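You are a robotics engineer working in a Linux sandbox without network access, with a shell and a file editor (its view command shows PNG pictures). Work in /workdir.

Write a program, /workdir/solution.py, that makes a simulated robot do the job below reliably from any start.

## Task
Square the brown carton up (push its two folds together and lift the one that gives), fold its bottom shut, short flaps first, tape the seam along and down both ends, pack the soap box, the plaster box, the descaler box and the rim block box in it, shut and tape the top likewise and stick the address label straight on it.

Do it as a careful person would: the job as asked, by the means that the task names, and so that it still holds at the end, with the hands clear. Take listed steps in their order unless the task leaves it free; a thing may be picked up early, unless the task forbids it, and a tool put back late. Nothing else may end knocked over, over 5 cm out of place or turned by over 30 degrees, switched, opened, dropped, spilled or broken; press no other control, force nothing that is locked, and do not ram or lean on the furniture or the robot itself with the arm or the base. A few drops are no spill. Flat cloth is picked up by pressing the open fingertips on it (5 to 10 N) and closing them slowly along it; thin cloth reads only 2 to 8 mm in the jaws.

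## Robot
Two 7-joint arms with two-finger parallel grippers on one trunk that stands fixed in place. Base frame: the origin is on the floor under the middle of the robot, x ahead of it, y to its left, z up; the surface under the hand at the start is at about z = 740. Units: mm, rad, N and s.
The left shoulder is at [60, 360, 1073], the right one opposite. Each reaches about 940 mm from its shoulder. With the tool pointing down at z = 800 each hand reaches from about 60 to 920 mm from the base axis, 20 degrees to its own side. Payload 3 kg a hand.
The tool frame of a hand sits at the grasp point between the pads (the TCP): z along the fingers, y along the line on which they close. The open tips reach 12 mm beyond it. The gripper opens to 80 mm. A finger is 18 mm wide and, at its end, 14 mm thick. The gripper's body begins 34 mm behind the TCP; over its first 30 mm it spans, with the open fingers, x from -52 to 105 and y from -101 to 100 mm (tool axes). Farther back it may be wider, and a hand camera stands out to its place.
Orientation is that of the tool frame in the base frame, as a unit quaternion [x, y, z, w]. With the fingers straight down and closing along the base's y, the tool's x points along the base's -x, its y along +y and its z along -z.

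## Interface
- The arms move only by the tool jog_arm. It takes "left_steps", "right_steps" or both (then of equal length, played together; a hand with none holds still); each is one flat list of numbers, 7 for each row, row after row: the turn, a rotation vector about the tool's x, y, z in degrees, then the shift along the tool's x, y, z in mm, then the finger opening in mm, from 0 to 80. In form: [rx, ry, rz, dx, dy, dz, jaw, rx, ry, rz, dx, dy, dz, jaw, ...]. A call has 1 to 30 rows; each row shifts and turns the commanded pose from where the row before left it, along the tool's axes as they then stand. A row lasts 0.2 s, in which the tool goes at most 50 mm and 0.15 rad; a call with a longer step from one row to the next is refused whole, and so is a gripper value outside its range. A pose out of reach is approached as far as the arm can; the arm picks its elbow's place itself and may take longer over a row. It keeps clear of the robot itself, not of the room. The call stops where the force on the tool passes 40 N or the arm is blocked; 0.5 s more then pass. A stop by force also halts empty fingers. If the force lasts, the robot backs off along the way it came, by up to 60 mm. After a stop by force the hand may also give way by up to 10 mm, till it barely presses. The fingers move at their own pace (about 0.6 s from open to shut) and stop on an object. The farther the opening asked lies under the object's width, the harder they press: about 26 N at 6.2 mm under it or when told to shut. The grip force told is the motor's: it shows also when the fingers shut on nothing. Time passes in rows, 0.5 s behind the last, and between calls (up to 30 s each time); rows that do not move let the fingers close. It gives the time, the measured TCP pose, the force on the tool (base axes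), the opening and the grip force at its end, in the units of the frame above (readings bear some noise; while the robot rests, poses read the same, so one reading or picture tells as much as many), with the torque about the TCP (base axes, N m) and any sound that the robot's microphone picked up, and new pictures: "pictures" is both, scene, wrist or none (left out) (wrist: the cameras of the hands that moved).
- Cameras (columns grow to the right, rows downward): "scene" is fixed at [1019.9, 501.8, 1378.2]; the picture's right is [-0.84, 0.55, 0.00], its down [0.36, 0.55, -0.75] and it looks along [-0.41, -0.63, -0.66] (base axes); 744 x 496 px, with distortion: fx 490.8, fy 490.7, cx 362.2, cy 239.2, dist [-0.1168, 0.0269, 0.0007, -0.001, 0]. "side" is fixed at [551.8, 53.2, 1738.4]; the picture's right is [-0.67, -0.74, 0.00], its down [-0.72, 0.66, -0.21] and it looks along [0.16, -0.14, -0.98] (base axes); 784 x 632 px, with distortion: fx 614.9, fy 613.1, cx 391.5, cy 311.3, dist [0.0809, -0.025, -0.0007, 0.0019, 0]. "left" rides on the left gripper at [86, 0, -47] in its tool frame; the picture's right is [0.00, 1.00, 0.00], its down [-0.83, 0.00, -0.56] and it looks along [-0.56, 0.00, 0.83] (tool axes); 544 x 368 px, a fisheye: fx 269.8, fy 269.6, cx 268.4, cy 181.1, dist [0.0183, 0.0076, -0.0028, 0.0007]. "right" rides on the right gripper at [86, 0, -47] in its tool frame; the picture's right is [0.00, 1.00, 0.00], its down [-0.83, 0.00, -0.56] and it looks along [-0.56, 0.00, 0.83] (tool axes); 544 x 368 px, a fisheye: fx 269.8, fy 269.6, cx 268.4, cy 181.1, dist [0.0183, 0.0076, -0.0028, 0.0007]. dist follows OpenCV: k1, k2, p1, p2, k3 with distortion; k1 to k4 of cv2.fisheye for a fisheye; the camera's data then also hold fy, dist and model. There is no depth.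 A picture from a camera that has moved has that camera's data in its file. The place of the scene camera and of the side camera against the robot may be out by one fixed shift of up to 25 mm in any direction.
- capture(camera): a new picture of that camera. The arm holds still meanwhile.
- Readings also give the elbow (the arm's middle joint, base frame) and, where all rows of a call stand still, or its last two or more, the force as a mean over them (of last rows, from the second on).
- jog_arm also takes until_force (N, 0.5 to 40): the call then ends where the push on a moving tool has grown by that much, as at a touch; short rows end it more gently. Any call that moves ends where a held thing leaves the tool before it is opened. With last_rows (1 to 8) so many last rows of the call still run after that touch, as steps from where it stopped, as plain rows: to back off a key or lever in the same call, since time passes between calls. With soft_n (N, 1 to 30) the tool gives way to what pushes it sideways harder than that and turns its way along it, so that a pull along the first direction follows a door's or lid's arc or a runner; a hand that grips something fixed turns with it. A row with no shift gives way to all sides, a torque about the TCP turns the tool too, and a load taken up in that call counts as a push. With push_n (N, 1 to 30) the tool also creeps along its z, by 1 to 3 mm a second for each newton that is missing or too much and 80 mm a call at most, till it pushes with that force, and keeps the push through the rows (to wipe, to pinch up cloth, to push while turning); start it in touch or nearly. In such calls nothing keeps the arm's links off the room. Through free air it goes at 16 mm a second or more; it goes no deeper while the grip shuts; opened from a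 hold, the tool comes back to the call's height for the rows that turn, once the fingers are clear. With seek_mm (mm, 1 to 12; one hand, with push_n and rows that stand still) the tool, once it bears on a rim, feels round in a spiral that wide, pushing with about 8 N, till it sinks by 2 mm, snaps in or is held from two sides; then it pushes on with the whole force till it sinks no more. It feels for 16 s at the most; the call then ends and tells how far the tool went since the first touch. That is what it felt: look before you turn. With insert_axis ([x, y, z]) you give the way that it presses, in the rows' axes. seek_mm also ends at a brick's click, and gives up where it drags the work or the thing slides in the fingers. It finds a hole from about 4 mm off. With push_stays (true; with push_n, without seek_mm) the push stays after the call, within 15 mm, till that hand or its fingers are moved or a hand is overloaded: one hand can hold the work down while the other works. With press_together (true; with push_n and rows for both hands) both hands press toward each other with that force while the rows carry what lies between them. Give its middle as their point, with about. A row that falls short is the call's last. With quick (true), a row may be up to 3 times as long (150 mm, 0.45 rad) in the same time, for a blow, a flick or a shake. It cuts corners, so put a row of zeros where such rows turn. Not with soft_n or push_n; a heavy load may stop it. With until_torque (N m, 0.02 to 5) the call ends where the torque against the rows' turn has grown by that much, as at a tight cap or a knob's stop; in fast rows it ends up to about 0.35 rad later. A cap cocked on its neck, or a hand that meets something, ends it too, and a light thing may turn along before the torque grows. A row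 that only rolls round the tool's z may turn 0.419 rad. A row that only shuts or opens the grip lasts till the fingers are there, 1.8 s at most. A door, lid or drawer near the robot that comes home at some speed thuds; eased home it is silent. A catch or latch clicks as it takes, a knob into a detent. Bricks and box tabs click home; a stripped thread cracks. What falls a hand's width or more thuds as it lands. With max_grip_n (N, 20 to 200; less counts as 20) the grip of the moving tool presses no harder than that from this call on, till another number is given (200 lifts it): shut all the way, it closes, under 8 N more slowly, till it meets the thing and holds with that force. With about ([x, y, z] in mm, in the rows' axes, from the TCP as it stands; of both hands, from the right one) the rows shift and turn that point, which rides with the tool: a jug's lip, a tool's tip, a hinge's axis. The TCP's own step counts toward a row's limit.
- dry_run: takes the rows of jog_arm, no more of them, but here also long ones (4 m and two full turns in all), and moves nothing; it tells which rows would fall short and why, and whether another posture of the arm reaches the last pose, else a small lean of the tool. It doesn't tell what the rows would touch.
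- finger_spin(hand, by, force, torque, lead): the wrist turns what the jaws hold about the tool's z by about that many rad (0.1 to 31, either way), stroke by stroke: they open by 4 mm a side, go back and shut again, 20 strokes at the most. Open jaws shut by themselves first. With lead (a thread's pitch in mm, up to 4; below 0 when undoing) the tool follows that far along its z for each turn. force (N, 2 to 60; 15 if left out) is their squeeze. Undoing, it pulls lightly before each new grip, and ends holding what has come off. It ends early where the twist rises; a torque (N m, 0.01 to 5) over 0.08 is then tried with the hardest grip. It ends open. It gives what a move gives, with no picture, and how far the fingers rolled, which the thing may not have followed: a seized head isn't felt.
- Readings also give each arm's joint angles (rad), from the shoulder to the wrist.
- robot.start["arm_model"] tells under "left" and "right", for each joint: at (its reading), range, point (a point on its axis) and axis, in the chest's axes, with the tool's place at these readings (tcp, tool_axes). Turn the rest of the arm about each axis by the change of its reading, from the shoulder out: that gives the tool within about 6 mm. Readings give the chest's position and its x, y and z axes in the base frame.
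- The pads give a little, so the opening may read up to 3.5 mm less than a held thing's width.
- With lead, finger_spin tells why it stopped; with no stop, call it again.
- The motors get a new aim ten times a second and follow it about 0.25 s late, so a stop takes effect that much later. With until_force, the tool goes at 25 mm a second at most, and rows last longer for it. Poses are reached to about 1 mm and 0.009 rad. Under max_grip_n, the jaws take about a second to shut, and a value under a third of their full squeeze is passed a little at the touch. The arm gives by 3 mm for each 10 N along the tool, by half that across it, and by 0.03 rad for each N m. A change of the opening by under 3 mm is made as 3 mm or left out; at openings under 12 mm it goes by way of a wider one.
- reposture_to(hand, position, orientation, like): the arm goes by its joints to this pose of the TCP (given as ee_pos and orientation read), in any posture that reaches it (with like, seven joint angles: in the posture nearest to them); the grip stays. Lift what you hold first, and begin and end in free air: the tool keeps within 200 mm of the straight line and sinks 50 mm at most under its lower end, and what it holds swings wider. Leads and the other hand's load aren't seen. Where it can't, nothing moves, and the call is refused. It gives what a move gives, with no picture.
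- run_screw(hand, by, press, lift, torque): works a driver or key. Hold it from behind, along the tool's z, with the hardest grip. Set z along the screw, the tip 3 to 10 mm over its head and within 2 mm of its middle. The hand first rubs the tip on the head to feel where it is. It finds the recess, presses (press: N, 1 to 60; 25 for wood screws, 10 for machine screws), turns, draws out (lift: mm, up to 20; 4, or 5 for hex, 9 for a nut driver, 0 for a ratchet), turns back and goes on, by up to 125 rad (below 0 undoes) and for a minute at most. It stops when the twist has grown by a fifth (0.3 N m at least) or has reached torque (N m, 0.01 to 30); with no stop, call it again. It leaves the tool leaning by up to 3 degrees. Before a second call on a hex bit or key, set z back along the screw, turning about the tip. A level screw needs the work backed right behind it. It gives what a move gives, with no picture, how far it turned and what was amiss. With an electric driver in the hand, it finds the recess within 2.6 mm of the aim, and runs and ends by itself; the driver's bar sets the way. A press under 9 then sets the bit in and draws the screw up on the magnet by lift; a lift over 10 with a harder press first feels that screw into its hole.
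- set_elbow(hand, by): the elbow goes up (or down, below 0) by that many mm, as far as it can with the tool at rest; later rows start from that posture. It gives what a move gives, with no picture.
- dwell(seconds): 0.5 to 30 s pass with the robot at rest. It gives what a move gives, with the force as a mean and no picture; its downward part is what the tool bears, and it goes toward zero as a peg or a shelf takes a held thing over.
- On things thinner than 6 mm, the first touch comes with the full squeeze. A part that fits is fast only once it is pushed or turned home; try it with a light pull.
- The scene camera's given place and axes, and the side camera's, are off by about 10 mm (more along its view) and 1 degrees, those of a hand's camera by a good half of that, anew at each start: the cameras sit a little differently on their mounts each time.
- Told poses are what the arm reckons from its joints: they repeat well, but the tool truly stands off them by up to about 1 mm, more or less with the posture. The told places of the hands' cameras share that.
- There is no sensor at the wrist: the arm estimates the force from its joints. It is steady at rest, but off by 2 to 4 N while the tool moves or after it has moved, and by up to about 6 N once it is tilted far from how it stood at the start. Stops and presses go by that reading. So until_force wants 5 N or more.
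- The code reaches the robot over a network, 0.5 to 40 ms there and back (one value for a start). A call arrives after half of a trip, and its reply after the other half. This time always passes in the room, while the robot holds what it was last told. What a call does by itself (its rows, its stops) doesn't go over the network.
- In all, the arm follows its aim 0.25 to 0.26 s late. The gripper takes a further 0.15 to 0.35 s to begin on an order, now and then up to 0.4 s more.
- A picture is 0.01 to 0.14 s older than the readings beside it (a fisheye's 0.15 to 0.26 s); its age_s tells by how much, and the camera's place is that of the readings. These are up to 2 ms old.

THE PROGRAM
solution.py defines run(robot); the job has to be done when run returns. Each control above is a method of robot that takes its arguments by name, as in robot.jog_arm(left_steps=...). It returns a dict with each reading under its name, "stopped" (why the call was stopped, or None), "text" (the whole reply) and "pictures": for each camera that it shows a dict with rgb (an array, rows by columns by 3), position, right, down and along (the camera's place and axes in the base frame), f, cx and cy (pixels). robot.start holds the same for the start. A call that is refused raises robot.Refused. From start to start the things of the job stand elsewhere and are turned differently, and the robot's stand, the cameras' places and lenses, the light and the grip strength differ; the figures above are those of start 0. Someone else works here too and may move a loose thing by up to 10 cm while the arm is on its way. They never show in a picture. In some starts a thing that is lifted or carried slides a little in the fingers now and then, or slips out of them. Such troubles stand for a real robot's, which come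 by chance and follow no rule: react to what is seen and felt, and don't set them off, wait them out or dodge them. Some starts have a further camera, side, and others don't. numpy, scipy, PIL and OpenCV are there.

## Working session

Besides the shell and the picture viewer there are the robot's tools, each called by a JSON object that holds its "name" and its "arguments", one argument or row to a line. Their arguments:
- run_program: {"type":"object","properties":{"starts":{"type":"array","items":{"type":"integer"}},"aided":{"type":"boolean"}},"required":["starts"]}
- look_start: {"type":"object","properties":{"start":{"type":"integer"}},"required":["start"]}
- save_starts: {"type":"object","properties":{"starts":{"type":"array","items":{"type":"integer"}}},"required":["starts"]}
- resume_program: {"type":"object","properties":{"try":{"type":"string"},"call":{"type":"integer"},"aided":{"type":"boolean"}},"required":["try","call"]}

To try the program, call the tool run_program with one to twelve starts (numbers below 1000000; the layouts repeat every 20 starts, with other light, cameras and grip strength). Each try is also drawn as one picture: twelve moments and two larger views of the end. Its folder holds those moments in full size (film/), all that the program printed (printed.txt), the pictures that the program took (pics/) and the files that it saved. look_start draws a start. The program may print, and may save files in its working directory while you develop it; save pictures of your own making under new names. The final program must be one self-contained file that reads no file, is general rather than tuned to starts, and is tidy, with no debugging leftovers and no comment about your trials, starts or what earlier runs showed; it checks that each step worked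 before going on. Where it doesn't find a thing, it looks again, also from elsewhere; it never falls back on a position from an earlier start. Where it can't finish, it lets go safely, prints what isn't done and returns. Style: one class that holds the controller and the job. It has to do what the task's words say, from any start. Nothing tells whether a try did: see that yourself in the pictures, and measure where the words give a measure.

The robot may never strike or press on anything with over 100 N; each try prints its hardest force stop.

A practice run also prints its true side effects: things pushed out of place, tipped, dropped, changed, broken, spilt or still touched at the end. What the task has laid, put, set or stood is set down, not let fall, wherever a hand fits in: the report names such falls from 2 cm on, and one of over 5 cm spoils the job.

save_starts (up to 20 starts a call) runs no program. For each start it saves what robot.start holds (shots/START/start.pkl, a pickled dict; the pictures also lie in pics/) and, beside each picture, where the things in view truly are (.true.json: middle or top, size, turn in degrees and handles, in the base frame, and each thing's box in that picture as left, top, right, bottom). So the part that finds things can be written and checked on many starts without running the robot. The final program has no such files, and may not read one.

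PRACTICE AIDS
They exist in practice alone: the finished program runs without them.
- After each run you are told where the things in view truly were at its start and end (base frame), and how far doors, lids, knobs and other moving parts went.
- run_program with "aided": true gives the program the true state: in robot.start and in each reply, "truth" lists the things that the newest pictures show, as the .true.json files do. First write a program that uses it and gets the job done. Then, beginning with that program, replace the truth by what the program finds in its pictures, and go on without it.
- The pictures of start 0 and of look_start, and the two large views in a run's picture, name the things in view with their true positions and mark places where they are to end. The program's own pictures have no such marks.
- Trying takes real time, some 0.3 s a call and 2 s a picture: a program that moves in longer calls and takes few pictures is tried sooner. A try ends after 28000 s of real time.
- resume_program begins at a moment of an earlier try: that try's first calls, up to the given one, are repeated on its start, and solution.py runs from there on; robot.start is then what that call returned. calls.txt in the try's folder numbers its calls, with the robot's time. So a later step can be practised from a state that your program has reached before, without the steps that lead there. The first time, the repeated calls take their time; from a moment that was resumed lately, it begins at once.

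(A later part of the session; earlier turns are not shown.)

```bash
cd /workdir; cat src/g_pack.py src/h_label.py src/z_run.py dev.py x1.py
```

```text
    # ------------------------------------------------------------ packing

    def find_level(self, views, colour, stances):
        """A thing that lies level in one of these ways (size, top): its x, y, heading and size, or None."""
        best, least = None, 0.45
        for size, top in stances:
            guess = spot(views, colour, size[:2], top, (520, 1030, -160, 460)) if least < 0.75 else None
            if guess is not None:
                found, share = fit(level_model(size, top - size[2] / 2), guess, (14, 14, 10), views, colour)
                if share > least:
                    best, least = np.r_[found, size], share + 0.05
        return best

    def look_round(self, name):
        """Find the label and the boxes that are not packed, looking further while the one named is missing."""
        things = {key: (colour, [(size, self.table + size[2]) for size in ((a, b, c), (a, c, b), (b, c, a))])
                  for key, (colour, (a, b, c)) in BOXES.items() if key not in self.packed}
        things['label'] = 'white', [(LABEL, self.table + FEEDER_HEIGHT)]
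        for places in (((700, 110, 0, -20), (690, 210, -35, -15)), ((600, 100, 0, -25), (740, 20, 30, -10)),
                       ((620, 300, 0, -20), (760, 240, -20, 0))):
            views = []
            for x, y, yaw, pitch in places:
                self.move(looking(x, y, self.table + 260, yaw, pitch))
                views += self.look('left')
            found = {key: self.find_level(views, *thing) for key, thing in things.items()}
            if found['label'] is not None:
                self.label = np.r_[found['label'][:2], wrap(found['label'][2], 180)]
            if found[name] is not None and self.label is not None:
                return {key: box for key, box in found.items() if key in BOXES and box is not None}
        raise RuntimeError('the %s is not to be seen' % name)

    def box_parts(self, box):
        return level_model(box[3:], self.table + box[5] / 2)(box)

    def obstacles(self, boxes):
        axes = rot(Z, self.label[2])
        parts = [(FEEDER, vec(*self.label[:2], self.table + FEEDER_HEIGHT / 2) + 14 * axes[:, 0], axes)]
        parts += standing_model(self.rim, self.lower_flaps)(self.carton)
        return parts + [part for box in boxes for part in self.box_parts(box)]

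    def over_box(self, box, up, jaw=None):
        """The left hand's pose for taking a box by its long sides, the camera to the left."""
        left = rot(Z, 90 + wrap(box[2] - 90, 180)) @ X
        axes = rot(np.cross(left, Z), -4) @ frame(-Z, left)
        return vec(*box[:2], self.table + box[5] - 5 + up), axes, box[4] + 20 if jaw is None else jaw

    def room_at(self, box, others):
        """How much the hand has to spare, in room and in reach, when it takes a box that lies here."""
        return min(REACH - norm(box[:2] - LEFT_SHOULDER), gap(hand_parts(*self.over_box(box, 0)), others))

    def freest(self, paths, others):
        """Of these paths for the hand, the first that keeps well clear of the other things, or else the best."""
        return max(paths, key=lambda path: min(12, *(gap(hand_parts(*pose), others) for pose in path)))

    def drag_box(self, box, others):
        """Press the shut fingers on a box and slide it to the nearest spot where it can be taken."""
        def free(shift, spare):
            places = [box + part * np.r_[shift, 0, 0, 0] for part in np.linspace(0, 1, 6)]
            if places[-1][0] < 630 or self.room_at(places[-1], others) < spare:
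                return False
            gaps = [gap(self.box_parts(place), others) for place in places]
            return min(gaps) >= min(8, gaps[0])

        shifts = [reach * rot(Z, turn) @ X for reach in range(20, 200, 15) for turn in range(0, 360, 20)]
        shift = next((shift for spare in (14, 5) for shift in shifts if free(shift, spare)), None)
        if shift is None:
            raise RuntimeError('there is no room to take a box')
        top = vec(*box[:2], self.table + box[5]) - 6 * unit(shift)
        points = top + 6 * Z, top - 3 * Z, top - 3 * Z + shift
        self.stroke('left', self.freest([[pressing(point, axes) for point in points] for axes in LEANING], others))

    def topple_box(self, box, others):
        """Tip a box that has fallen on a side or an end flat again, to where it has more room."""
        def room(way):
            fallen = np.r_[box[:2] + way[:2] * (box[4] + box[5] + 20) / 2, box[2:4], box[5] + 20, box[4]]
            return min(15, fallen[0] - 600, gap(self.box_parts(fallen), others))

        way = max((rot(Z, 180 + wrap(box[2] + 90, 180) + turn) @ X for turn in (0, 180)), key=room)
        face = vec(*box[:2], self.table + box[5] - 12) - box[4] / 2 * way
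        self.stroke('left', self.freest([toppling(face, way, axes, 45) for axes in LEANING], others))

    def take_box(self, name):
        colour, size = BOXES[name]
        for _ in range(5):
            boxes = self.look_round(name)
            box = boxes.pop(name)
            others = self.obstacles(boxes.values())
            self.note('room', name, self.room_at(box, others))
            if box[5] > size[2]:
                self.topple_box(box, others)
            elif self.room_at(box, others) < 2:
                self.drag_box(box, others)
            else:
                break
        else:
            raise RuntimeError('the %s does not come to lie clear' % name)
        self.move([self.over_box(box, 220), self.over_box(box, 65)])
        self.trim('left')
        close, share = fit(level_model(size, self.table + size[2] / 2), box[:3], (8, 8, 5), self.look('left'), colour)
        if share < 0.45 or norm(close - box[:3]) > 8:
            raise RuntimeError('the %s is no longer there' % name)
        box[:3] = close
        self.move(self.over_box(box, 30), step=15)
        if not self.move(self.over_box(box, 0), step=5, until_force=10):
            raise RuntimeError('the fingers meet something beside the %s' % name)
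        self.taken_from = self.over_box(box, 0)
        if not self.shut('left', size[1], 20):
            raise RuntimeError('the %s is not between the fingers' % name)
        self.move([self.over_box(box, 20, 0), self.over_box(box, 215, 0)], step=25)

    def inside(self, x, z, jaw, tilt=0, lean=4):
        """The left hand's pose in the open carton, with its body and its camera clear of the walls."""
        centre, along, left = self.place()
        return (vec(*centre[:2], self.table + z) + x * along - 27 * left,
                rot(left, tilt) @ rot(along, -lean) @ frame(-Z, left), jaw)

    def see_inside(self, name, xs):
        """Look into the carton for a packed box, about at one of these places: how far along it lies."""
        colour, size = BOXES[name]
        self.move(self.inside(0, 235, 80), self.watching(), step=30)
        views = self.look(*HANDS)
        self.locate(views, 15)
        centre, along, left = self.place()
        model = level_model(size, self.table + self.packed[name] + size[2] / 2)
        fits = [fit(model, (*(centre + x * along - 27 * left)[:2], self.carton[2] + 90), (12, 12, 10), views[:1], colour)
                for x in xs]
        found, share = max(fits, key=lambda entry: entry[1])
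        self.note('packed', name, (vec(*found[:2], 0) - centre) @ np.column_stack([along, left]), share)
        if share < 0.25:
            raise RuntimeError('the %s does not lie in the carton as it should' % name)
        return (vec(*found[:2], 0) - centre) @ along

    def watching(self):
        return looking(560, -400, self.table + 300, 45)

    def put_in(self, name, x, floor):
        """Fetch a box and set it down in the carton, this far along it, on a floor of this height."""
        _, width, height = BOXES[name][1]
        self.move(right=self.watching())
        self.take_box(name)
        self.move(self.inside(0, 245, 0), step=25)
        self.locate(self.look('right'), 8)
        z = floor + height - 5
        tilt = 4 if x == 0 and z < 42 else 0
        z = max(z, 42 - 130 * sin(tilt))
        self.move([self.inside(0, 245, 0), self.inside(0, 150, 0), self.inside(x, z + 22, 0, tilt)], step=15)
        self.move(self.inside(x, z, 0, tilt), step=3, until_force=10)
        if self.pose('left')[0][2] > self.table + z + 9:
            raise RuntimeError('the %s does not go down to its place' % name)
        self.wait('left', 4, width + 14)
        self.taken_from = None
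        self.packed[name] = floor
        self.move([moved(self.aim['left'], 22 * Z), self.inside(0, 150, None), self.inside(0, 235, None)], step=20)

    def pack_at_end(self, name):
        """Put a box in, then reach down behind it and spread the fingers, which slides it to the far end."""
        if name not in self.packed:
            self.put_in(name, 18, 2 * BOARD)
        for _ in range(3):
            if self.see_inside(name, (15, 40, 65, 90)) > 72:
                return
            self.move([self.inside(0, 150, 0), self.inside(-23, 64, 0, 10, 6)], step=15, max_grip_n=200)
            if self.move(self.inside(-23, 43, 0, 10, 6), step=4, until_force=8):
                self.move([self.inside(-20, 43, 40, 10, 6), self.inside(-12, 45, 80, 5)]
                          + [self.inside(10, 45, 80)] * 2 + [self.inside(0, 50, 50)], step=4)
            self.move([self.inside(0, 150, None), self.inside(0, 235, None)], step=20)
        raise RuntimeError('the %s does not slide to the end' % name)

    def pack_on_pile(self, name):
        """Put a box on the pile in the middle, where the short flaps pass on both sides of it."""
        if name not in self.packed:
            self.put_in(name, 0, BOARD + sum(BOXES[below][1][2] for below in list(self.packed)[1:]))
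        self.see_inside(name, (0,))

    def push_out(self):
        """Slide the packed carton out to where the tape gun reaches its near end."""
        def pushing(x, z):
            return touching(vec(*centre[:2], self.table + z) + (x - LENGTH / 2 - BOARD) * along - 10 * left,
                            frame(along - 0.6 * Z, -Z), 80, -9)

        centre, along, left = self.place()
        way = (690 - centre[0]) / along[0]
        self.rest('right')
        self.move([self.inside(0, 270, 80), (vec(470, 60, self.table + 270), DOWN), pushing(-60, 200), pushing(-25, 50)])
        self.move(pushing(way, 50), step=5)
        self.move([pushing(way - 30, 50), pushing(way - 70, 230)], step=20)
        self.carton[:2] += way * along[:2]
        self.rest('left')


    # ------------------------------------------------------------ the label

    def peel_label(self):
        """Pinch the label's free end from the front and peel it off its feeder."""
        def pose(forward, up, jaw):
            out = rot(Z, self.label[2]) @ X
            point = vec(*self.label[:2], self.table + FEEDER_HEIGHT + up) + (forward + 17 - LABEL[0] / 2) * out
            return touching(point, frame(out - Z, np.cross(Z, out)), jaw)

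        self.look_round('label')
        self.move([pose(-60, 160, 40), pose(-45, 30, 40)])
        self.trim('left')
        close, share = fit(level_model(LABEL, self.table + FEEDER_HEIGHT), self.label, (8, 8, 3), self.look('left'),
                           'white')
        if share < 0.5 or norm(close - self.label) > 6:
            raise RuntimeError('the label is no longer there')
        self.move([pose(-40, 0, 40), pose(0, 0, 40)], step=10, max_grip_n=200)
        self.move([pose(0, 0, 0)] * 2 + [pose(2, 6, 0), pose(3, 10, 0)] + [pose(3, 10, 0)] * 3)
        self.move([pose(4, 20, 0), pose(12, 45, 0), pose(28, 78, 0), pose(22, 115, 0)], step=5)
        self.move(pose(-60, 170, 0), step=15)
        if judge(level_model(LABEL, self.table + FEEDER_HEIGHT), close, self.look('left'), 'white')[1] > 0.4:
            raise RuntimeError('the label stays on its feeder')

    def lay_label(self):
        """Let the label's hanging end down on the left flap, lay the rest after it and press it on."""
        def pose(x, z, tilt, jaw=0):
            axes = frame(cos(tilt) * along - sin(tilt) * Z, left)
            point = centre + x * along + 44 * left + (3 + z) * Z + min(jaw, 4) * (sin(tilt) * along + cos(tilt) * Z)
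            return touching(point, axes, jaw)

        def finger(x, up):
            return pressing(centre + x * along + 44 * left + (3 + up) * Z, rot(left, -25) @ frame(-Z, left))

        centre, along, left = self.place()
        self.move([pose(-10, 150, 45), pose(0, 110, 45)], step=15)
        self.trim('left')
        self.move([pose(*point) for point in ((0, 95, 45), (-2, 80, 45), (-8, 70, 45), (-18, 55, 48), (-28, 35, 52),
                                              (-33, 19, 60))], step=4)
        self.move([pose(-33, 19, 60, 14)] * 4)
        self.move([pose(x, z, 60, 14) for x, z in ((-50, 20), (-70, 22), (-90, 50))], step=4)
        self.move([finger(-40, 90)])
        found, share = fit(level_model(LABEL, self.rim + 3), (*(centre + 20 * along + 44 * left)[:2], self.carton[2]),
                           (25, 25, 8), self.look('left'), 'white')
        if share < 0.4:
            raise RuntimeError('the label does not lie on the carton')
        middle = (vec(*found[:2], 0) - centre) @ along
        for x in (38, 0, -38):
            self.move(finger(middle + x, 15), step=15)
            self.move([finger(middle + x, -4)] * 4, step=4)
            self.note('dab', self.force('left'))
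            self.move(finger(middle + x, 25), step=10)
        self.move([finger(middle, 90)])
        self.move((None, None, 80))
        found, share = fit(level_model(LABEL, self.rim + 3), found, (10, 10, 5), self.look('left'), 'white')
        self.rest('left')
        if share < 0.7 or abs(found[2] - self.carton[2]) > 5:
            raise RuntimeError('the label is not flat and straight')

    # ------------------------------------------------------------ the job

    def withdraw(self):
        """Back both hands off what they touch, put back what they hold, and bring them to rest."""
        backs = {}
        for hand in HANDS:
            position, axes, _ = self.pose(hand)
            self.aim[hand] = position, axes, self.aim[hand][2]
            backs[hand] = position - 20 * axes[:, 2]
        ups = {hand: (vec(*back[:2], max(back[2], self.table + 300, (self.rim or 0) + 120)),)
               for hand, back in backs.items()}
        for hand in HANDS:
            with suppress(RuntimeError):
                self.move(**{hand: [(backs[hand],), ups[hand]]}, step=15)
        self.move(**ups, step=15)
        if self.taken_from and self.holds('left'):
            self.move([moved(self.taken_from[:2], height * Z) for height in (220, 20)], step=25)
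            self.move(self.taken_from[:2], step=4, until_force=10)
            self.wait('left', 4, self.taken_from[2])
            self.move(moved(self.taken_from, 220 * Z))
        self.taken_from = None
        if self.holds('right'):
            self.return_gun()
        self.rest(*HANDS)

    def attempt(self, step, tries):
        """Try a step until it works, and tell whether it did."""
        for tried in range(tries):
            try:
                if tried and self.carton is not None:
                    self.review()
                    self.rest(*HANDS)
                step()
                return True
            except (RuntimeError, self.robot.Refused) as trouble:
                print('Trouble:', trouble)
                self.note('TROUBLE', str(trouble))
            with suppress(RuntimeError, self.robot.Refused):
                self.withdraw()
        return False

    def steps(self):
        """What is to be done, how, and how often that may be tried."""
        def closing(end):
            return [('fold the short %s flaps' % end, self.fold_short_flaps, 3),
                    ('fold the long %s flaps' % end, self.fold_long_flaps, 3), ('tape the ' + end, self.tape, 6)]

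        return [('look over the table', self.survey, 2), ('square the carton up', self.square_up, 4),
                *closing('bottom'), ('turn the carton over', self.turn_over, 2),
                *[('pack the ' + name, partial(self.pack_on_pile if i else self.pack_at_end, name), 6)
                  for i, name in enumerate(BOXES)],
                ('slide the carton out', self.push_out, 1), *closing('top'),
                ('peel the label', self.peel_label, 3), ('stick the label on', self.lay_label, 1),
                ('put the tape gun back', self.tidy_gun, 3)]

    def run(self):
        steps = self.steps()
        while steps and self.attempt(*steps[0][1:]):
            steps.pop(0)
        print('Not done: ' + ', '.join(name for name, *_ in steps) if steps else 'The job is done.')


def run(robot):
    CartonJob(robot).run()


# ======================= development harness (not part of the final file)
import sys, pickle, traceback
from PIL import Image, ImageDraw
LOG = open('log.txt', 'w'); TRUTH = {}; NOW = {'n': 0, 'k': 0}
def log(*a): print(*a, file=LOG, flush=True)
def fm(v, n=0): return ','.join(f'{x:.{n}f}' for x in np.ravel(v))
def caller():
    f = sys._getframe(2)
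    while f.f_code.co_name in ('play', 'move', 'move_both', '<genexpr>', '<listcomp>', 'wait', 'look', 'call', 'fit'): f = f.f_back
    return f'{f.f_code.co_name}:{f.f_lineno}'
def truth_line():
    T = {n: t for n, (t, k) in TRUTH.items() if k >= NOW['n'] - 1}
    k = lambda n: n[0].replace('b', 'k') + {'wall': 'W', 'bottom': 'B', 'top': 'T'}[n.split()[1]]
    s = ' '.join(sorted((f"{k(n)}{a['now']:.0f}" for n, a in T.items() if 'now' in a), key=lambda x: x[1] + x[0]))
    if 'carton' in T:
        c = T['carton']; s += f" fw={fm(c['centre'])}/{c['yaw']:.0f}/{c['tilt']}"
        if 'back wall' in T: s += ' c=' + fm((vec(*c['centre']) + T['back wall']['centre'])[:2] / 2, 1)
    return s
class Proxy:
    def __init__(s, robot): s.r = robot; s.start = robot.start; s.Refused = robot.Refused; s.job = None
    def __getattr__(s, name):
        def call(**k):
            r = getattr(s.r, name)(**k); NOW['n'] += 1
            if k.get('pictures') and DEV.get('side') and s.start.get('truth') is not None:
                r['truth'] = (r.get('truth') or []) + (s.r.capture(camera='side' if 'side' in s.start['pictures'] else 'scene').get('truth') or []); NOW['n'] += 1
            for t in r.get('truth') or []: TRUTH[t['name'].replace('brown carton ', '').replace('brown ', '')] = (t, NOW['n'])
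            if 'clock' not in r or 'left_ee_pos' not in r: return r
            t = f"[{NOW['n']}] {r['clock']:.0f}s {caller()}" + (' STOP:' + r['stopped'][:110] if r['stopped'] else '')
            for h in HANDS:
                if h + '_steps' in k or k.get('hand') == h:
                    t += f" |{h[0]} {fm(r[h + '_ee_pos'])} F{fm(r[h + '_ft_force'])} w{r[h + '_gripper_width']:.0f} q{fm(r[h + '_joint angles'], 1)}"
            extra = [l for l in r['text'].split('\n') if l and not l.startswith(('clock', 'left_', 'right_', 'left joints', 'right joints', 'chest', 'truth', 'stops so far', 'stopped'))]
            log(t + (' ! ' + ' | '.join(extra)[:200] if extra else '') + ' TR ' + truth_line())
            return r
        return call
real_fit = fit
def fit(model, guess, span, views, colour, scan=()):
    p, q = real_fit(model, guess, span, views, colour, scan); NOW['k'] += 1
    if not caller().startswith(('review', 'find_gun')): log(f"  FIT{NOW['k']} {caller()} {colour} {fm(p, 1)} q{q:.2f} from {fm(guess)}", *[f"{n}={fm(t['centre'])}/{t['yaw']}" for n, (t, k) in TRUTH.items() if k >= NOW['n'] - 1 and n in {'blue': ['descaler box'], 'green': ['plaster box'], 'yellow': ['rim block box'], 'purple': ['soap box'], 'red or orange': ['red tape gun'], 'white': ['address label']}.get(colour, [])], 'TR ' + truth_line() if colour == 'brown' else '')
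    for i, v in enumerate(views[-3:] if sys._getframe(1).f_code.co_name not in ('review', '<listcomp>', 'find_gun') else []):
        im = Image.fromarray(v.rgb); d = ImageDraw.Draw(im); _, px, n, sd = visible_edges(model(p), v)
        for a, s in zip(px, sd): d.point(tuple(a + .5), fill=(255, 0, 0) if s else (0, 255, 255))
        im.save(f"fit{NOW['k']:03d}_{i}.png")
    pickle.dump((guess, span, colour, [{k: x for k, x in vars(v).items() if k not in ('colours', 'edges', 'tints')} | {'ground': (log_colours(v) - v.colours)[0, 0]} for v in views]), open(f"fit{NOW['k']:03d}.pkl", 'wb'))
    return p, q
CartonJob.note = lambda s, *a: log('  NOTE', *[x if isinstance(x, str) else fm(x, 1) for x in a])
def gun_truth(job):
    for t in job.robot.r.capture(camera='scene').get('truth') or []:
        if t['name'] == 'red tape gun':
            p, R, _ = job.pose('right'); c, h = R.T @ (vec(*t['centre']) - p), R.T @ (vec(*t['handles'][0]) - p)
            log('  NOTE gun in tool: centre', fm(c, 1), 'handle', fm(h, 1), 'pitch', fm(math.degrees(math.atan2(c[2] - h[2], h[0] - c[0])), 1), 'yaw', t['yaw'], 'tilt', t['tilt'])
    NOW['n'] += 1
def run(robot):
    job = CartonJob(Proxy(robot)); states = {}; first = 0
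    if 'state' in DEV:
        first, NOW['n'], state = pickle.loads(DEV['state']); vars(job).update(state); job.reply = robot.start
    for i, (name, step, tries) in list(enumerate(job.steps()))[first:DEV.get('end', 99)]:
        log('==', i, name)
        try:
            if not job.attempt(step, min(tries, DEV.get('tries', 9))): raise RuntimeError('gave up')
        except Exception as e:
            log('FAILED', traceback.format_exc()[-700:] if not isinstance(e, RuntimeError) else e)
            break
        states[i + 1] = (i + 1, NOW['n'], pickle.loads(pickle.dumps({k: v for k, v in vars(job).items() if k not in ('robot', 'reply')})))
        pickle.dump(states, open('states.pkl', 'wb')); log('== done; resume step', i + 1, 'at call', NOW['n'])
    if 'after' in globals(): after(job)
    job.robot.capture(camera='scene')
_steps=CartonJob.steps
def steps(job):
    def drop_gun(roll):
        job.take_gun(); p=job.gun_place
        p=p-vec(40,0,0); job.move(right=job.over_gun(p,120),step=25)
        job.move(right=job.holding_gun(vec(p[0],p[1],740+100),rot(Z,p[2])@rot(X,roll)),step=15)
        job.wait('right',4,60); job.move(right=moved(job.aim['right'],150*Z)); job.rest('right'); gun_truth(job)
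        job.take_gun(); job.return_gun(); gun_truth(job)
    def drop_box(name,axis,turn,up):
        job.move(right=job.watching()); job.take_box(name); p,R,_=job.taken_from
        job.move((vec(720,200,740+up+60),R,0)); job.move((vec(720,200,740+up),rot(R[:,axis],turn)@R,0),step=15)
        job.wait('left',4,80); job.taken_from=None; job.move(moved(job.aim['left'],150*Z)); job.rest('left')
    S=_steps(job)
    S[6:8]=[('g+',lambda:drop_gun(84),1),('b',lambda:drop_box('rim block box',0,72,105),1),S[6],('b2',lambda:drop_box('descaler box',1,75,85),1),S[7]]
    return S
CartonJob.steps=steps
```

```bash
cd /workdir; cat src/d_square.py src/e_flaps.py
```

```text
    # ------------------------------------------------------------ squaring the carton up

    def find_flat(self):
        views = []
        for place in ((650, -290, self.table + 290, 0, -22), (660, -170, self.table + 270, -40, -12)):
            self.move(right=looking(*place))
            views += self.look('right')
        self.rest('right')
        guess = spot(views, 'brown', (LENGTH + WIDTH, HEIGHT + 2 * FLAP), self.table + 8, (480, 1020, -620, 100))
        if guess is None:
            raise RuntimeError('the flat carton is not to be seen')
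        heading = guess[2] - 180
        wall = guess[:2] - WIDTH / 2 * (rot(Z, heading) @ X)[:2]
        self.lying, share = fit(lying_model(self.table), (*wall, heading, 2), (14, 14, 5, 0), views, 'brown')
        if share < 0.6:
            raise RuntimeError('the carton does not lie flat')

    def confirm_flat(self):
        """From just above its folds: see that there is still card close inside all four of its edges."""
        views, axes = self.look(*HANDS), rot(Z, self.lying[2])
        run, side = np.tile(np.linspace(-1, 1, 21), (2, 1)), np.outer((-1, 1), np.ones(21))
        ring = np.stack([np.vstack([side, run]) * ((LENGTH + WIDTH) / 2 - 9) + WIDTH / 2,
                         np.vstack([run, side]) * (HEIGHT / 2 + FLAP - 9), np.full((4, 21), 8)], axis=-1)
        share, count = seen_share(views, [tint(view, 'brown') for view in views],
                                  vec(*self.lying[:2], self.table) + ring @ axes.T)
        if (share.sum(axis=1) < 0.7 * (count > 0).sum(axis=1)).any():
            raise RuntimeError('the flat carton is no longer there')

    def bring_flat(self):
        """Slide the flat carton, by its side edges, to where both hands reach its folds."""
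        goal = vec(660, -176, -90)

        def grip(place, squeeze, height):
            along = rot(Z, place[2]) @ X
            away = np.cross(Z, along)
            wall = vec(place[0], place[1], self.table + height) - 93 * away
            return (touching(wall - (117 - squeeze) * along, rot(away, 4) @ frame(-Z, -along), 50, -9),
                    touching(wall + (288 - squeeze) * along, rot(away, -14) @ frame(-Z, along), 50, -9))

        for _ in range(4):
            self.find_flat()
            if norm(self.lying[:2] - goal[:2]) < 7 and abs(self.lying[2] - goal[2]) < 2.5:
                return
            self.move(*grip(self.lying, -8, 90))
            self.move(*grip(self.lying, -8, 55))
            self.trim(*HANDS)
            self.confirm_flat()
            self.move(*grip(self.lying, -8, 2), step=10)
            self.move(*grip(self.lying, 4, 2), step=4)
            self.move_both([grip(self.lying[:3] + part * (goal - self.lying[:3]), 4, 2)
                            for part in (0.25, 0.5, 0.75, 1)], step=10, turn=1.5)
            self.move_both([grip(goal, -6, 3), grip(goal, -6, 130)], step=20)
            self.rest(*HANDS)
        raise RuntimeError('the flat carton does not slide into place')

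    def move_both(self, pairs, **options):
        return self.move([pair[0] for pair in pairs], [pair[1] for pair in pairs], **options)

    def square_up(self):
        """Open the carton until it is square, take it between the hands and stand it up, bottom on top."""
        self.bring_flat()
        along = rot(Z, self.lying[2]) @ X
        away = np.cross(Z, along)
        hinge = vec(*self.lying[:2], self.table + BOARD) + LENGTH / 2 * along

        def tips(side, point, lean, corner=-9):
            return touching(point, rot(away, side * lean) @ frame(-Z, side * along), 50, corner)

        def left(rise, lean, squeeze):
            return tips(-1, hinge + (LENGTH - squeeze) * (sin(rise) * Z - cos(rise) * along), lean)

        def right(rise, lean, squeeze, overlap=6):
            outward, under = cos(rise) * along + sin(rise) * Z, sin(rise) * along - cos(rise) * Z
            point = hinge + (WIDTH - squeeze) * outward
            point = point + rot(away, lean) @ (min(3, rise / 8) * along - overlap * Z)
            if rise > 30:
                point = point + under * max(0, BOARD - (point - hinge) @ under)
            return tips(1, point, lean)

        # Feel the table beside the folds, push the folds together and lift the right one.
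        beside = moved(left(0, 5, -9), -BOARD * Z), moved(right(1.9, -5, -9), -3.1 * Z)
        self.move_both([[moved(pose, height * Z) for pose in beside] for height in (90, 55)])
        self.trim(*HANDS)
        self.confirm_flat()
        self.move(*[moved(pose, 6 * Z) for pose in beside], step=8)
        for depth in (3, 5, 7):
            self.move(*[moved(pose, -depth * Z) for pose in beside], step=3)
            self.note('touch', [(self.pose(h)[0][2] - pose[0][2], self.force(h)[2]) for h, pose in zip(HANDS, beside)])
            if min(self.force(hand)[2] for hand in HANDS) > 6:
                break
        self.move(moved(left(0, 5, -9), -Z), right(1.9, -5, -9), step=3)
        self.note('beside', [(self.pose(h)[0][2] - pose[0][2], self.force(h)[2]) for h, pose in zip(HANDS, beside)])
        self.move(moved(left(0, 5, 11), -Z), right(1.9, -5, 11), step=5)
        self.move([moved(left(0, 5, squeeze), -Z) for squeeze in (11, 11, 10, 3)],
                  [right(6, -4, 11), right(12, 2, 11), right(22, 10, 9), right(36, 15, 2)], step=8)
        views = self.look(*HANDS)
        shut, opened = (judge(lying_model(self.table), np.r_[self.lying[:3], corner], views, 'brown')[0]
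                        for corner in (2, 35))
        self.note('pop', shut, opened)
        if opened < shut:
            self.move(moved(left(0, 5, -9), 100 * Z), right(40, 15, -30))
            raise RuntimeError('the folds did not give')

        # Raise the left fold until the carton stands on a short wall, then push it square.
        self.move_both([(left(rise, min(45, 7 + 0.8 * rise), 1), right(other, lean, 1, 8))
                        for rise, other, lean in ((12, 42, 17), (25, 48, 19), (38, 54, 22), (52, 58, 28), (64, 62, 35))],
                       step=10)
        self.move_both([(left(64, left_lean, 0), right(rise, lean, 1, 6 if rise > 5 else 4))
                        for left_lean, rise, lean in ((55, 45, 32), (68, 28, 27), (80, 12, 22), (90, 4, 20))], step=12)
        middle = hinge + WIDTH / 2 * along + 155 * Z

        def pusher(depth, up=0):
            return tips(-1, middle - (88.5 - depth) * along + up * Z, 90, 0)

        def plate(depth, up=0):
            return touching(middle + (88.5 - depth) * along + up * Z, frame(-along, -away), 80)

        def slant(corner):
            return cos(corner) / sin(corner)

        self.move([pusher(-103, 35), pusher(-164 * slant(63))], step=10)
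        self.move(right=[tips(1, hinge + 188 * along + 25 * Z, 25), tips(1, hinge + 192 * along + 110 * Z, 50),
                         plate(-8, 35), plate(101 * slant(63) - 5)], step=15)
        self.move_both([(pusher(-164 * slant(corner)), plate(101 * slant(corner) - 3)) for corner in (70, 80, 90)],
                       step=10)
        self.move(pusher(5), plate(5), step=3)
        if (self.force('right') - self.force('left')) @ along < 8:
            raise RuntimeError('the carton is not between the hands')

        def carry(point, turned, roll=0):
            tip = point - 83.5 * turned @ along - 9 * sin(roll) * turned @ along
            position, axes, jaw = plate(5)
            return (touching(tip, rot(Z, roll) @ turned @ pusher(5)[1], 50),
                    (point + turned @ (position - middle), turned @ axes, jaw))

        heading, roll = -20, 14
        swing = heading - 90 - self.lying[2]
        start = middle + 30 * Z
        goal = vec(686, -175, self.table + FLAP + HEIGHT / 2 - 1) + 35 * rot(Z, heading) @ X
        self.move_both([carry(start + part * (goal + 62 * Z - start),
                              rot(Z, part * (swing + roll)) @ rot(-along, 90 * part)) for part in np.linspace(0, 1, 7)],
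                       step=15, turn=6)
        self.move_both([carry(goal + (62 - 52 * part) * Z, rot(Z, swing + roll * (1 - part)) @ rot(-along, 90),
                              roll * part) for part in (1 / 3, 2 / 3, 1)], step=10)
        holding = carry(goal, rot(Z, swing) @ rot(-along, 90), roll)
        self.move(*holding, step=4)
        out = rot(Z, heading) @ Y
        self.move(moved(holding[0], 15 * out), moved(holding[1], -15 * out), step=5)
        self.move(moved(holding[0], 30 * out + 150 * Z), moved(holding[1], -30 * out + 150 * Z))
        self.rim, self.lower_flaps = self.table + FLAP + HEIGHT - 0.5, 0
        self.carton = vec(691, -177, heading, 90, 0, 0, 0, 0)

    # ------------------------------------------------------------ folding flaps

    def place(self):
        """The middle of the standing carton's rim, and its directions: to its far end and to its left."""
        along = rot(Z, self.carton[2]) @ X
        return vec(*self.carton[:2], self.rim), along, np.cross(Z, along)

    def locate(self, views, drift=20, flaps=(8, 8, 8, 8), least=0.4):
        """Follow the standing carton, which is known within this drift and its flaps within these angles."""
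        model = standing_model(self.rim, self.lower_flaps)
        span = (drift, drift, drift / 3, 2 if self.lower_flaps else drift / 3, *flaps)
        found, share = fit(model, self.carton, span, views, 'brown', [i for i in range(4, 8) if span[i] > 8])
        if share < least:
            raise RuntimeError('the carton is not where it should be')
        self.carton = found

    def review(self):
        """Look at the standing carton afresh, however far its flaps are folded."""
        self.move(looking(560, 0, self.rim + 200, -45), looking(560, -330, self.rim + 200, 45))
        views, model = self.look(*HANDS), standing_model(self.rim, self.lower_flaps)
        fits = [fit(model, (*self.carton[:4], *flaps), (35, 35, 12, 5, 12, 12, 12, 12), views, 'brown', range(4, 8))[0]
                for flaps in FLAP_STAGES]
        self.carton = max(fits, key=lambda p: judge(model, p, views, 'brown')[0])
        self.locate(views, 8, (10, 10, 10, 10))

    def fold_short_flaps(self):
        """Bend both short flaps far in, each with the inner finger of one hand, so that they stay down."""
        def pose(end, inward, up):
            centre, along, left = self.place()
            lean, jaw = rot(left, -12), 80 if end < 0 else 66
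            point = centre + end * (LENGTH / 2 - inward) * along + (up - 4) * Z + end * (jaw / 2 + 14) * lean @ along
            return touching(point, lean @ frame(-Z, -end * left), jaw, 26)

        def bending(angle):
            if angle <= 90:
                return 46 * sin(angle) - BOARD * cos(angle), 50 * cos(angle) + BOARD * sin(angle)
            lever = 32 - 0.16 * (angle - 90)
            return lever + 14, (lever * cos(angle) + BOARD) / sin(angle) - 0.15 * (angle - 90)

        centre, along, left = self.place()
        self.move((centre + 180 * left - 60 * along + 170 * Z, rot(along, -40) @ frame(-Z, left - along), 80),
                  (centre - 180 * left + 60 * along + 170 * Z, rot(along, 40) @ frame(-Z, -along), 80))
        self.locate(self.look(*HANDS), 30)
        self.taped = False
        self.move(pose(-1, -20, 125), pose(1, -14, 104))
        self.trim(*HANDS)
        self.locate(self.look(*HANDS), 6)
        self.move(pose(-1, -20, 55), pose(1, -14, 55), step=15)
        self.move_both([(pose(-1, *bending(angle)), pose(1, *bending(angle)))
                        for angle in (10, 30, 60, 90, 110, 120, 134)], step=8)
        self.move_both([(pose(-1, 39, 6), pose(1, 39, 6)), (pose(-1, 20, 45), pose(1, 20, 45)),
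                        (pose(-1, -10, 125), pose(1, 0, 104))], step=12)
        self.carton[[5, 7]] = 62
        self.locate(self.look(*HANDS), 15, (8, 15, 8, 15))
        if self.carton[[5, 7]].min() < 55:
            raise RuntimeError('a short flap springs back too far')

    def fold_long_flaps(self):
        """While the right hand keeps the short flaps down, fold the long ones over them by their edges."""
        def pose(side, inward, up, lean, offset, overlap=0):
            centre, along, left = self.place()
            axes = rot(along, -side * lean) @ frame(-Z, left)
            point = centre + offset * along + side * (WIDTH / 2 - inward) * left + up * Z + overlap * axes[:, 2]
            return touching(point, axes, 80, 9 * side)

        def on_edge(side, angle, press):
            return pose(side, 85 * sin(angle) - BOARD * cos(angle), 85 * cos(angle) + BOARD * sin(angle) - press,
                        np.interp(angle, (15, 80), (90, 58)), -145, 16)

        def keeper(shift, up, jaw=80, sideways=-4):
            centre, along, left = self.place()
            point = centre + shift * along + sideways * left + up * Z
            return touching(point, rot(along, 30) @ frame(-Z, left), jaw, -9)

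        def bend(hand, side, first, last):
            self.move(**{hand: [on_edge(side, angle, 4) for angle in np.linspace(first, last, 6)]}, step=5)

        def land(hand, side):
            angle = self.carton[5 + side] if self.carton[5 + side] > 12 else 0
            self.move(**{hand: on_edge(side, angle, -18)}, step=20)
            self.trim(hand)
            self.move(**{hand: on_edge(side, angle, -2)}, step=5)
            self.move(**{hand: on_edge(side, angle, 4)}, step=2)
            return angle

        centre, along, left = self.place()
        self.move([pose(1, -70, 170, 30, -125), pose(1, -110, 110, 60, -125)])
        if self.carton[6] < 30:
            self.move(right=[(centre - 40 * left + 190 * Z, rot(along, 15) @ frame(-Z, -along), 80),
                             keeper(0, 170, 80, 5)])
            self.locate(self.look(*HANDS), 6, (4, 10, 4, 10))
            self.move(right=[keeper(0, 130, 80, 5), keeper(0, 70)], step=25)
            self.trim('right')
            self.move(right=[keeper(*point) for point in riding_flaps(LENGTH / 2, self.carton[[7, 5]], -8)], step=8)
            self.carton[[5, 7]] = 91
            self.locate(self.look(*HANDS), 15, (6, 0, 6, 0))
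            self.move(pose(1, -50, 125, 80, -135))
            bend('left', 1, land('left', 1), 45)
            out = self.aim['right'][1][:, 2]
            self.move(right=[moved(self.aim['right'], -30 * out), moved(self.aim['right'], -120 * out),
                             pose(-1, -30, 130, 70, -100), on_edge(-1, 0, -25)], step=15)
            bend('left', 1, 52, 86)
            self.move([on_edge(1, angle, 0) for angle in (70, 55, 40)]
                      + [on_edge(1, 30, -50), pose(1, -80, 130, 50, -125)], step=12)
            self.carton[5:] = 88, 40, 88
        else:
            self.move(right=[pose(-1, -60, 170, 45, -100), on_edge(-1, 0, -25)], step=25)
        self.locate(self.look(*HANDS), 12, (6, 6, 12, 6))
        bend('right', -1, land('right', -1), 45)
        bend('right', -1, 52, 86)
        self.move(right=[on_edge(-1, angle, 0) for angle in (70, 55, 40)] + [on_edge(-1, 30, -60)], step=12)
        self.move(right=[pose(-1, -60, 170, 45, -100)])
        self.rest(*HANDS)
        self.review()
        if self.carton[[4, 6]].min() < 28:
            raise RuntimeError('a long flap springs back too far')
```

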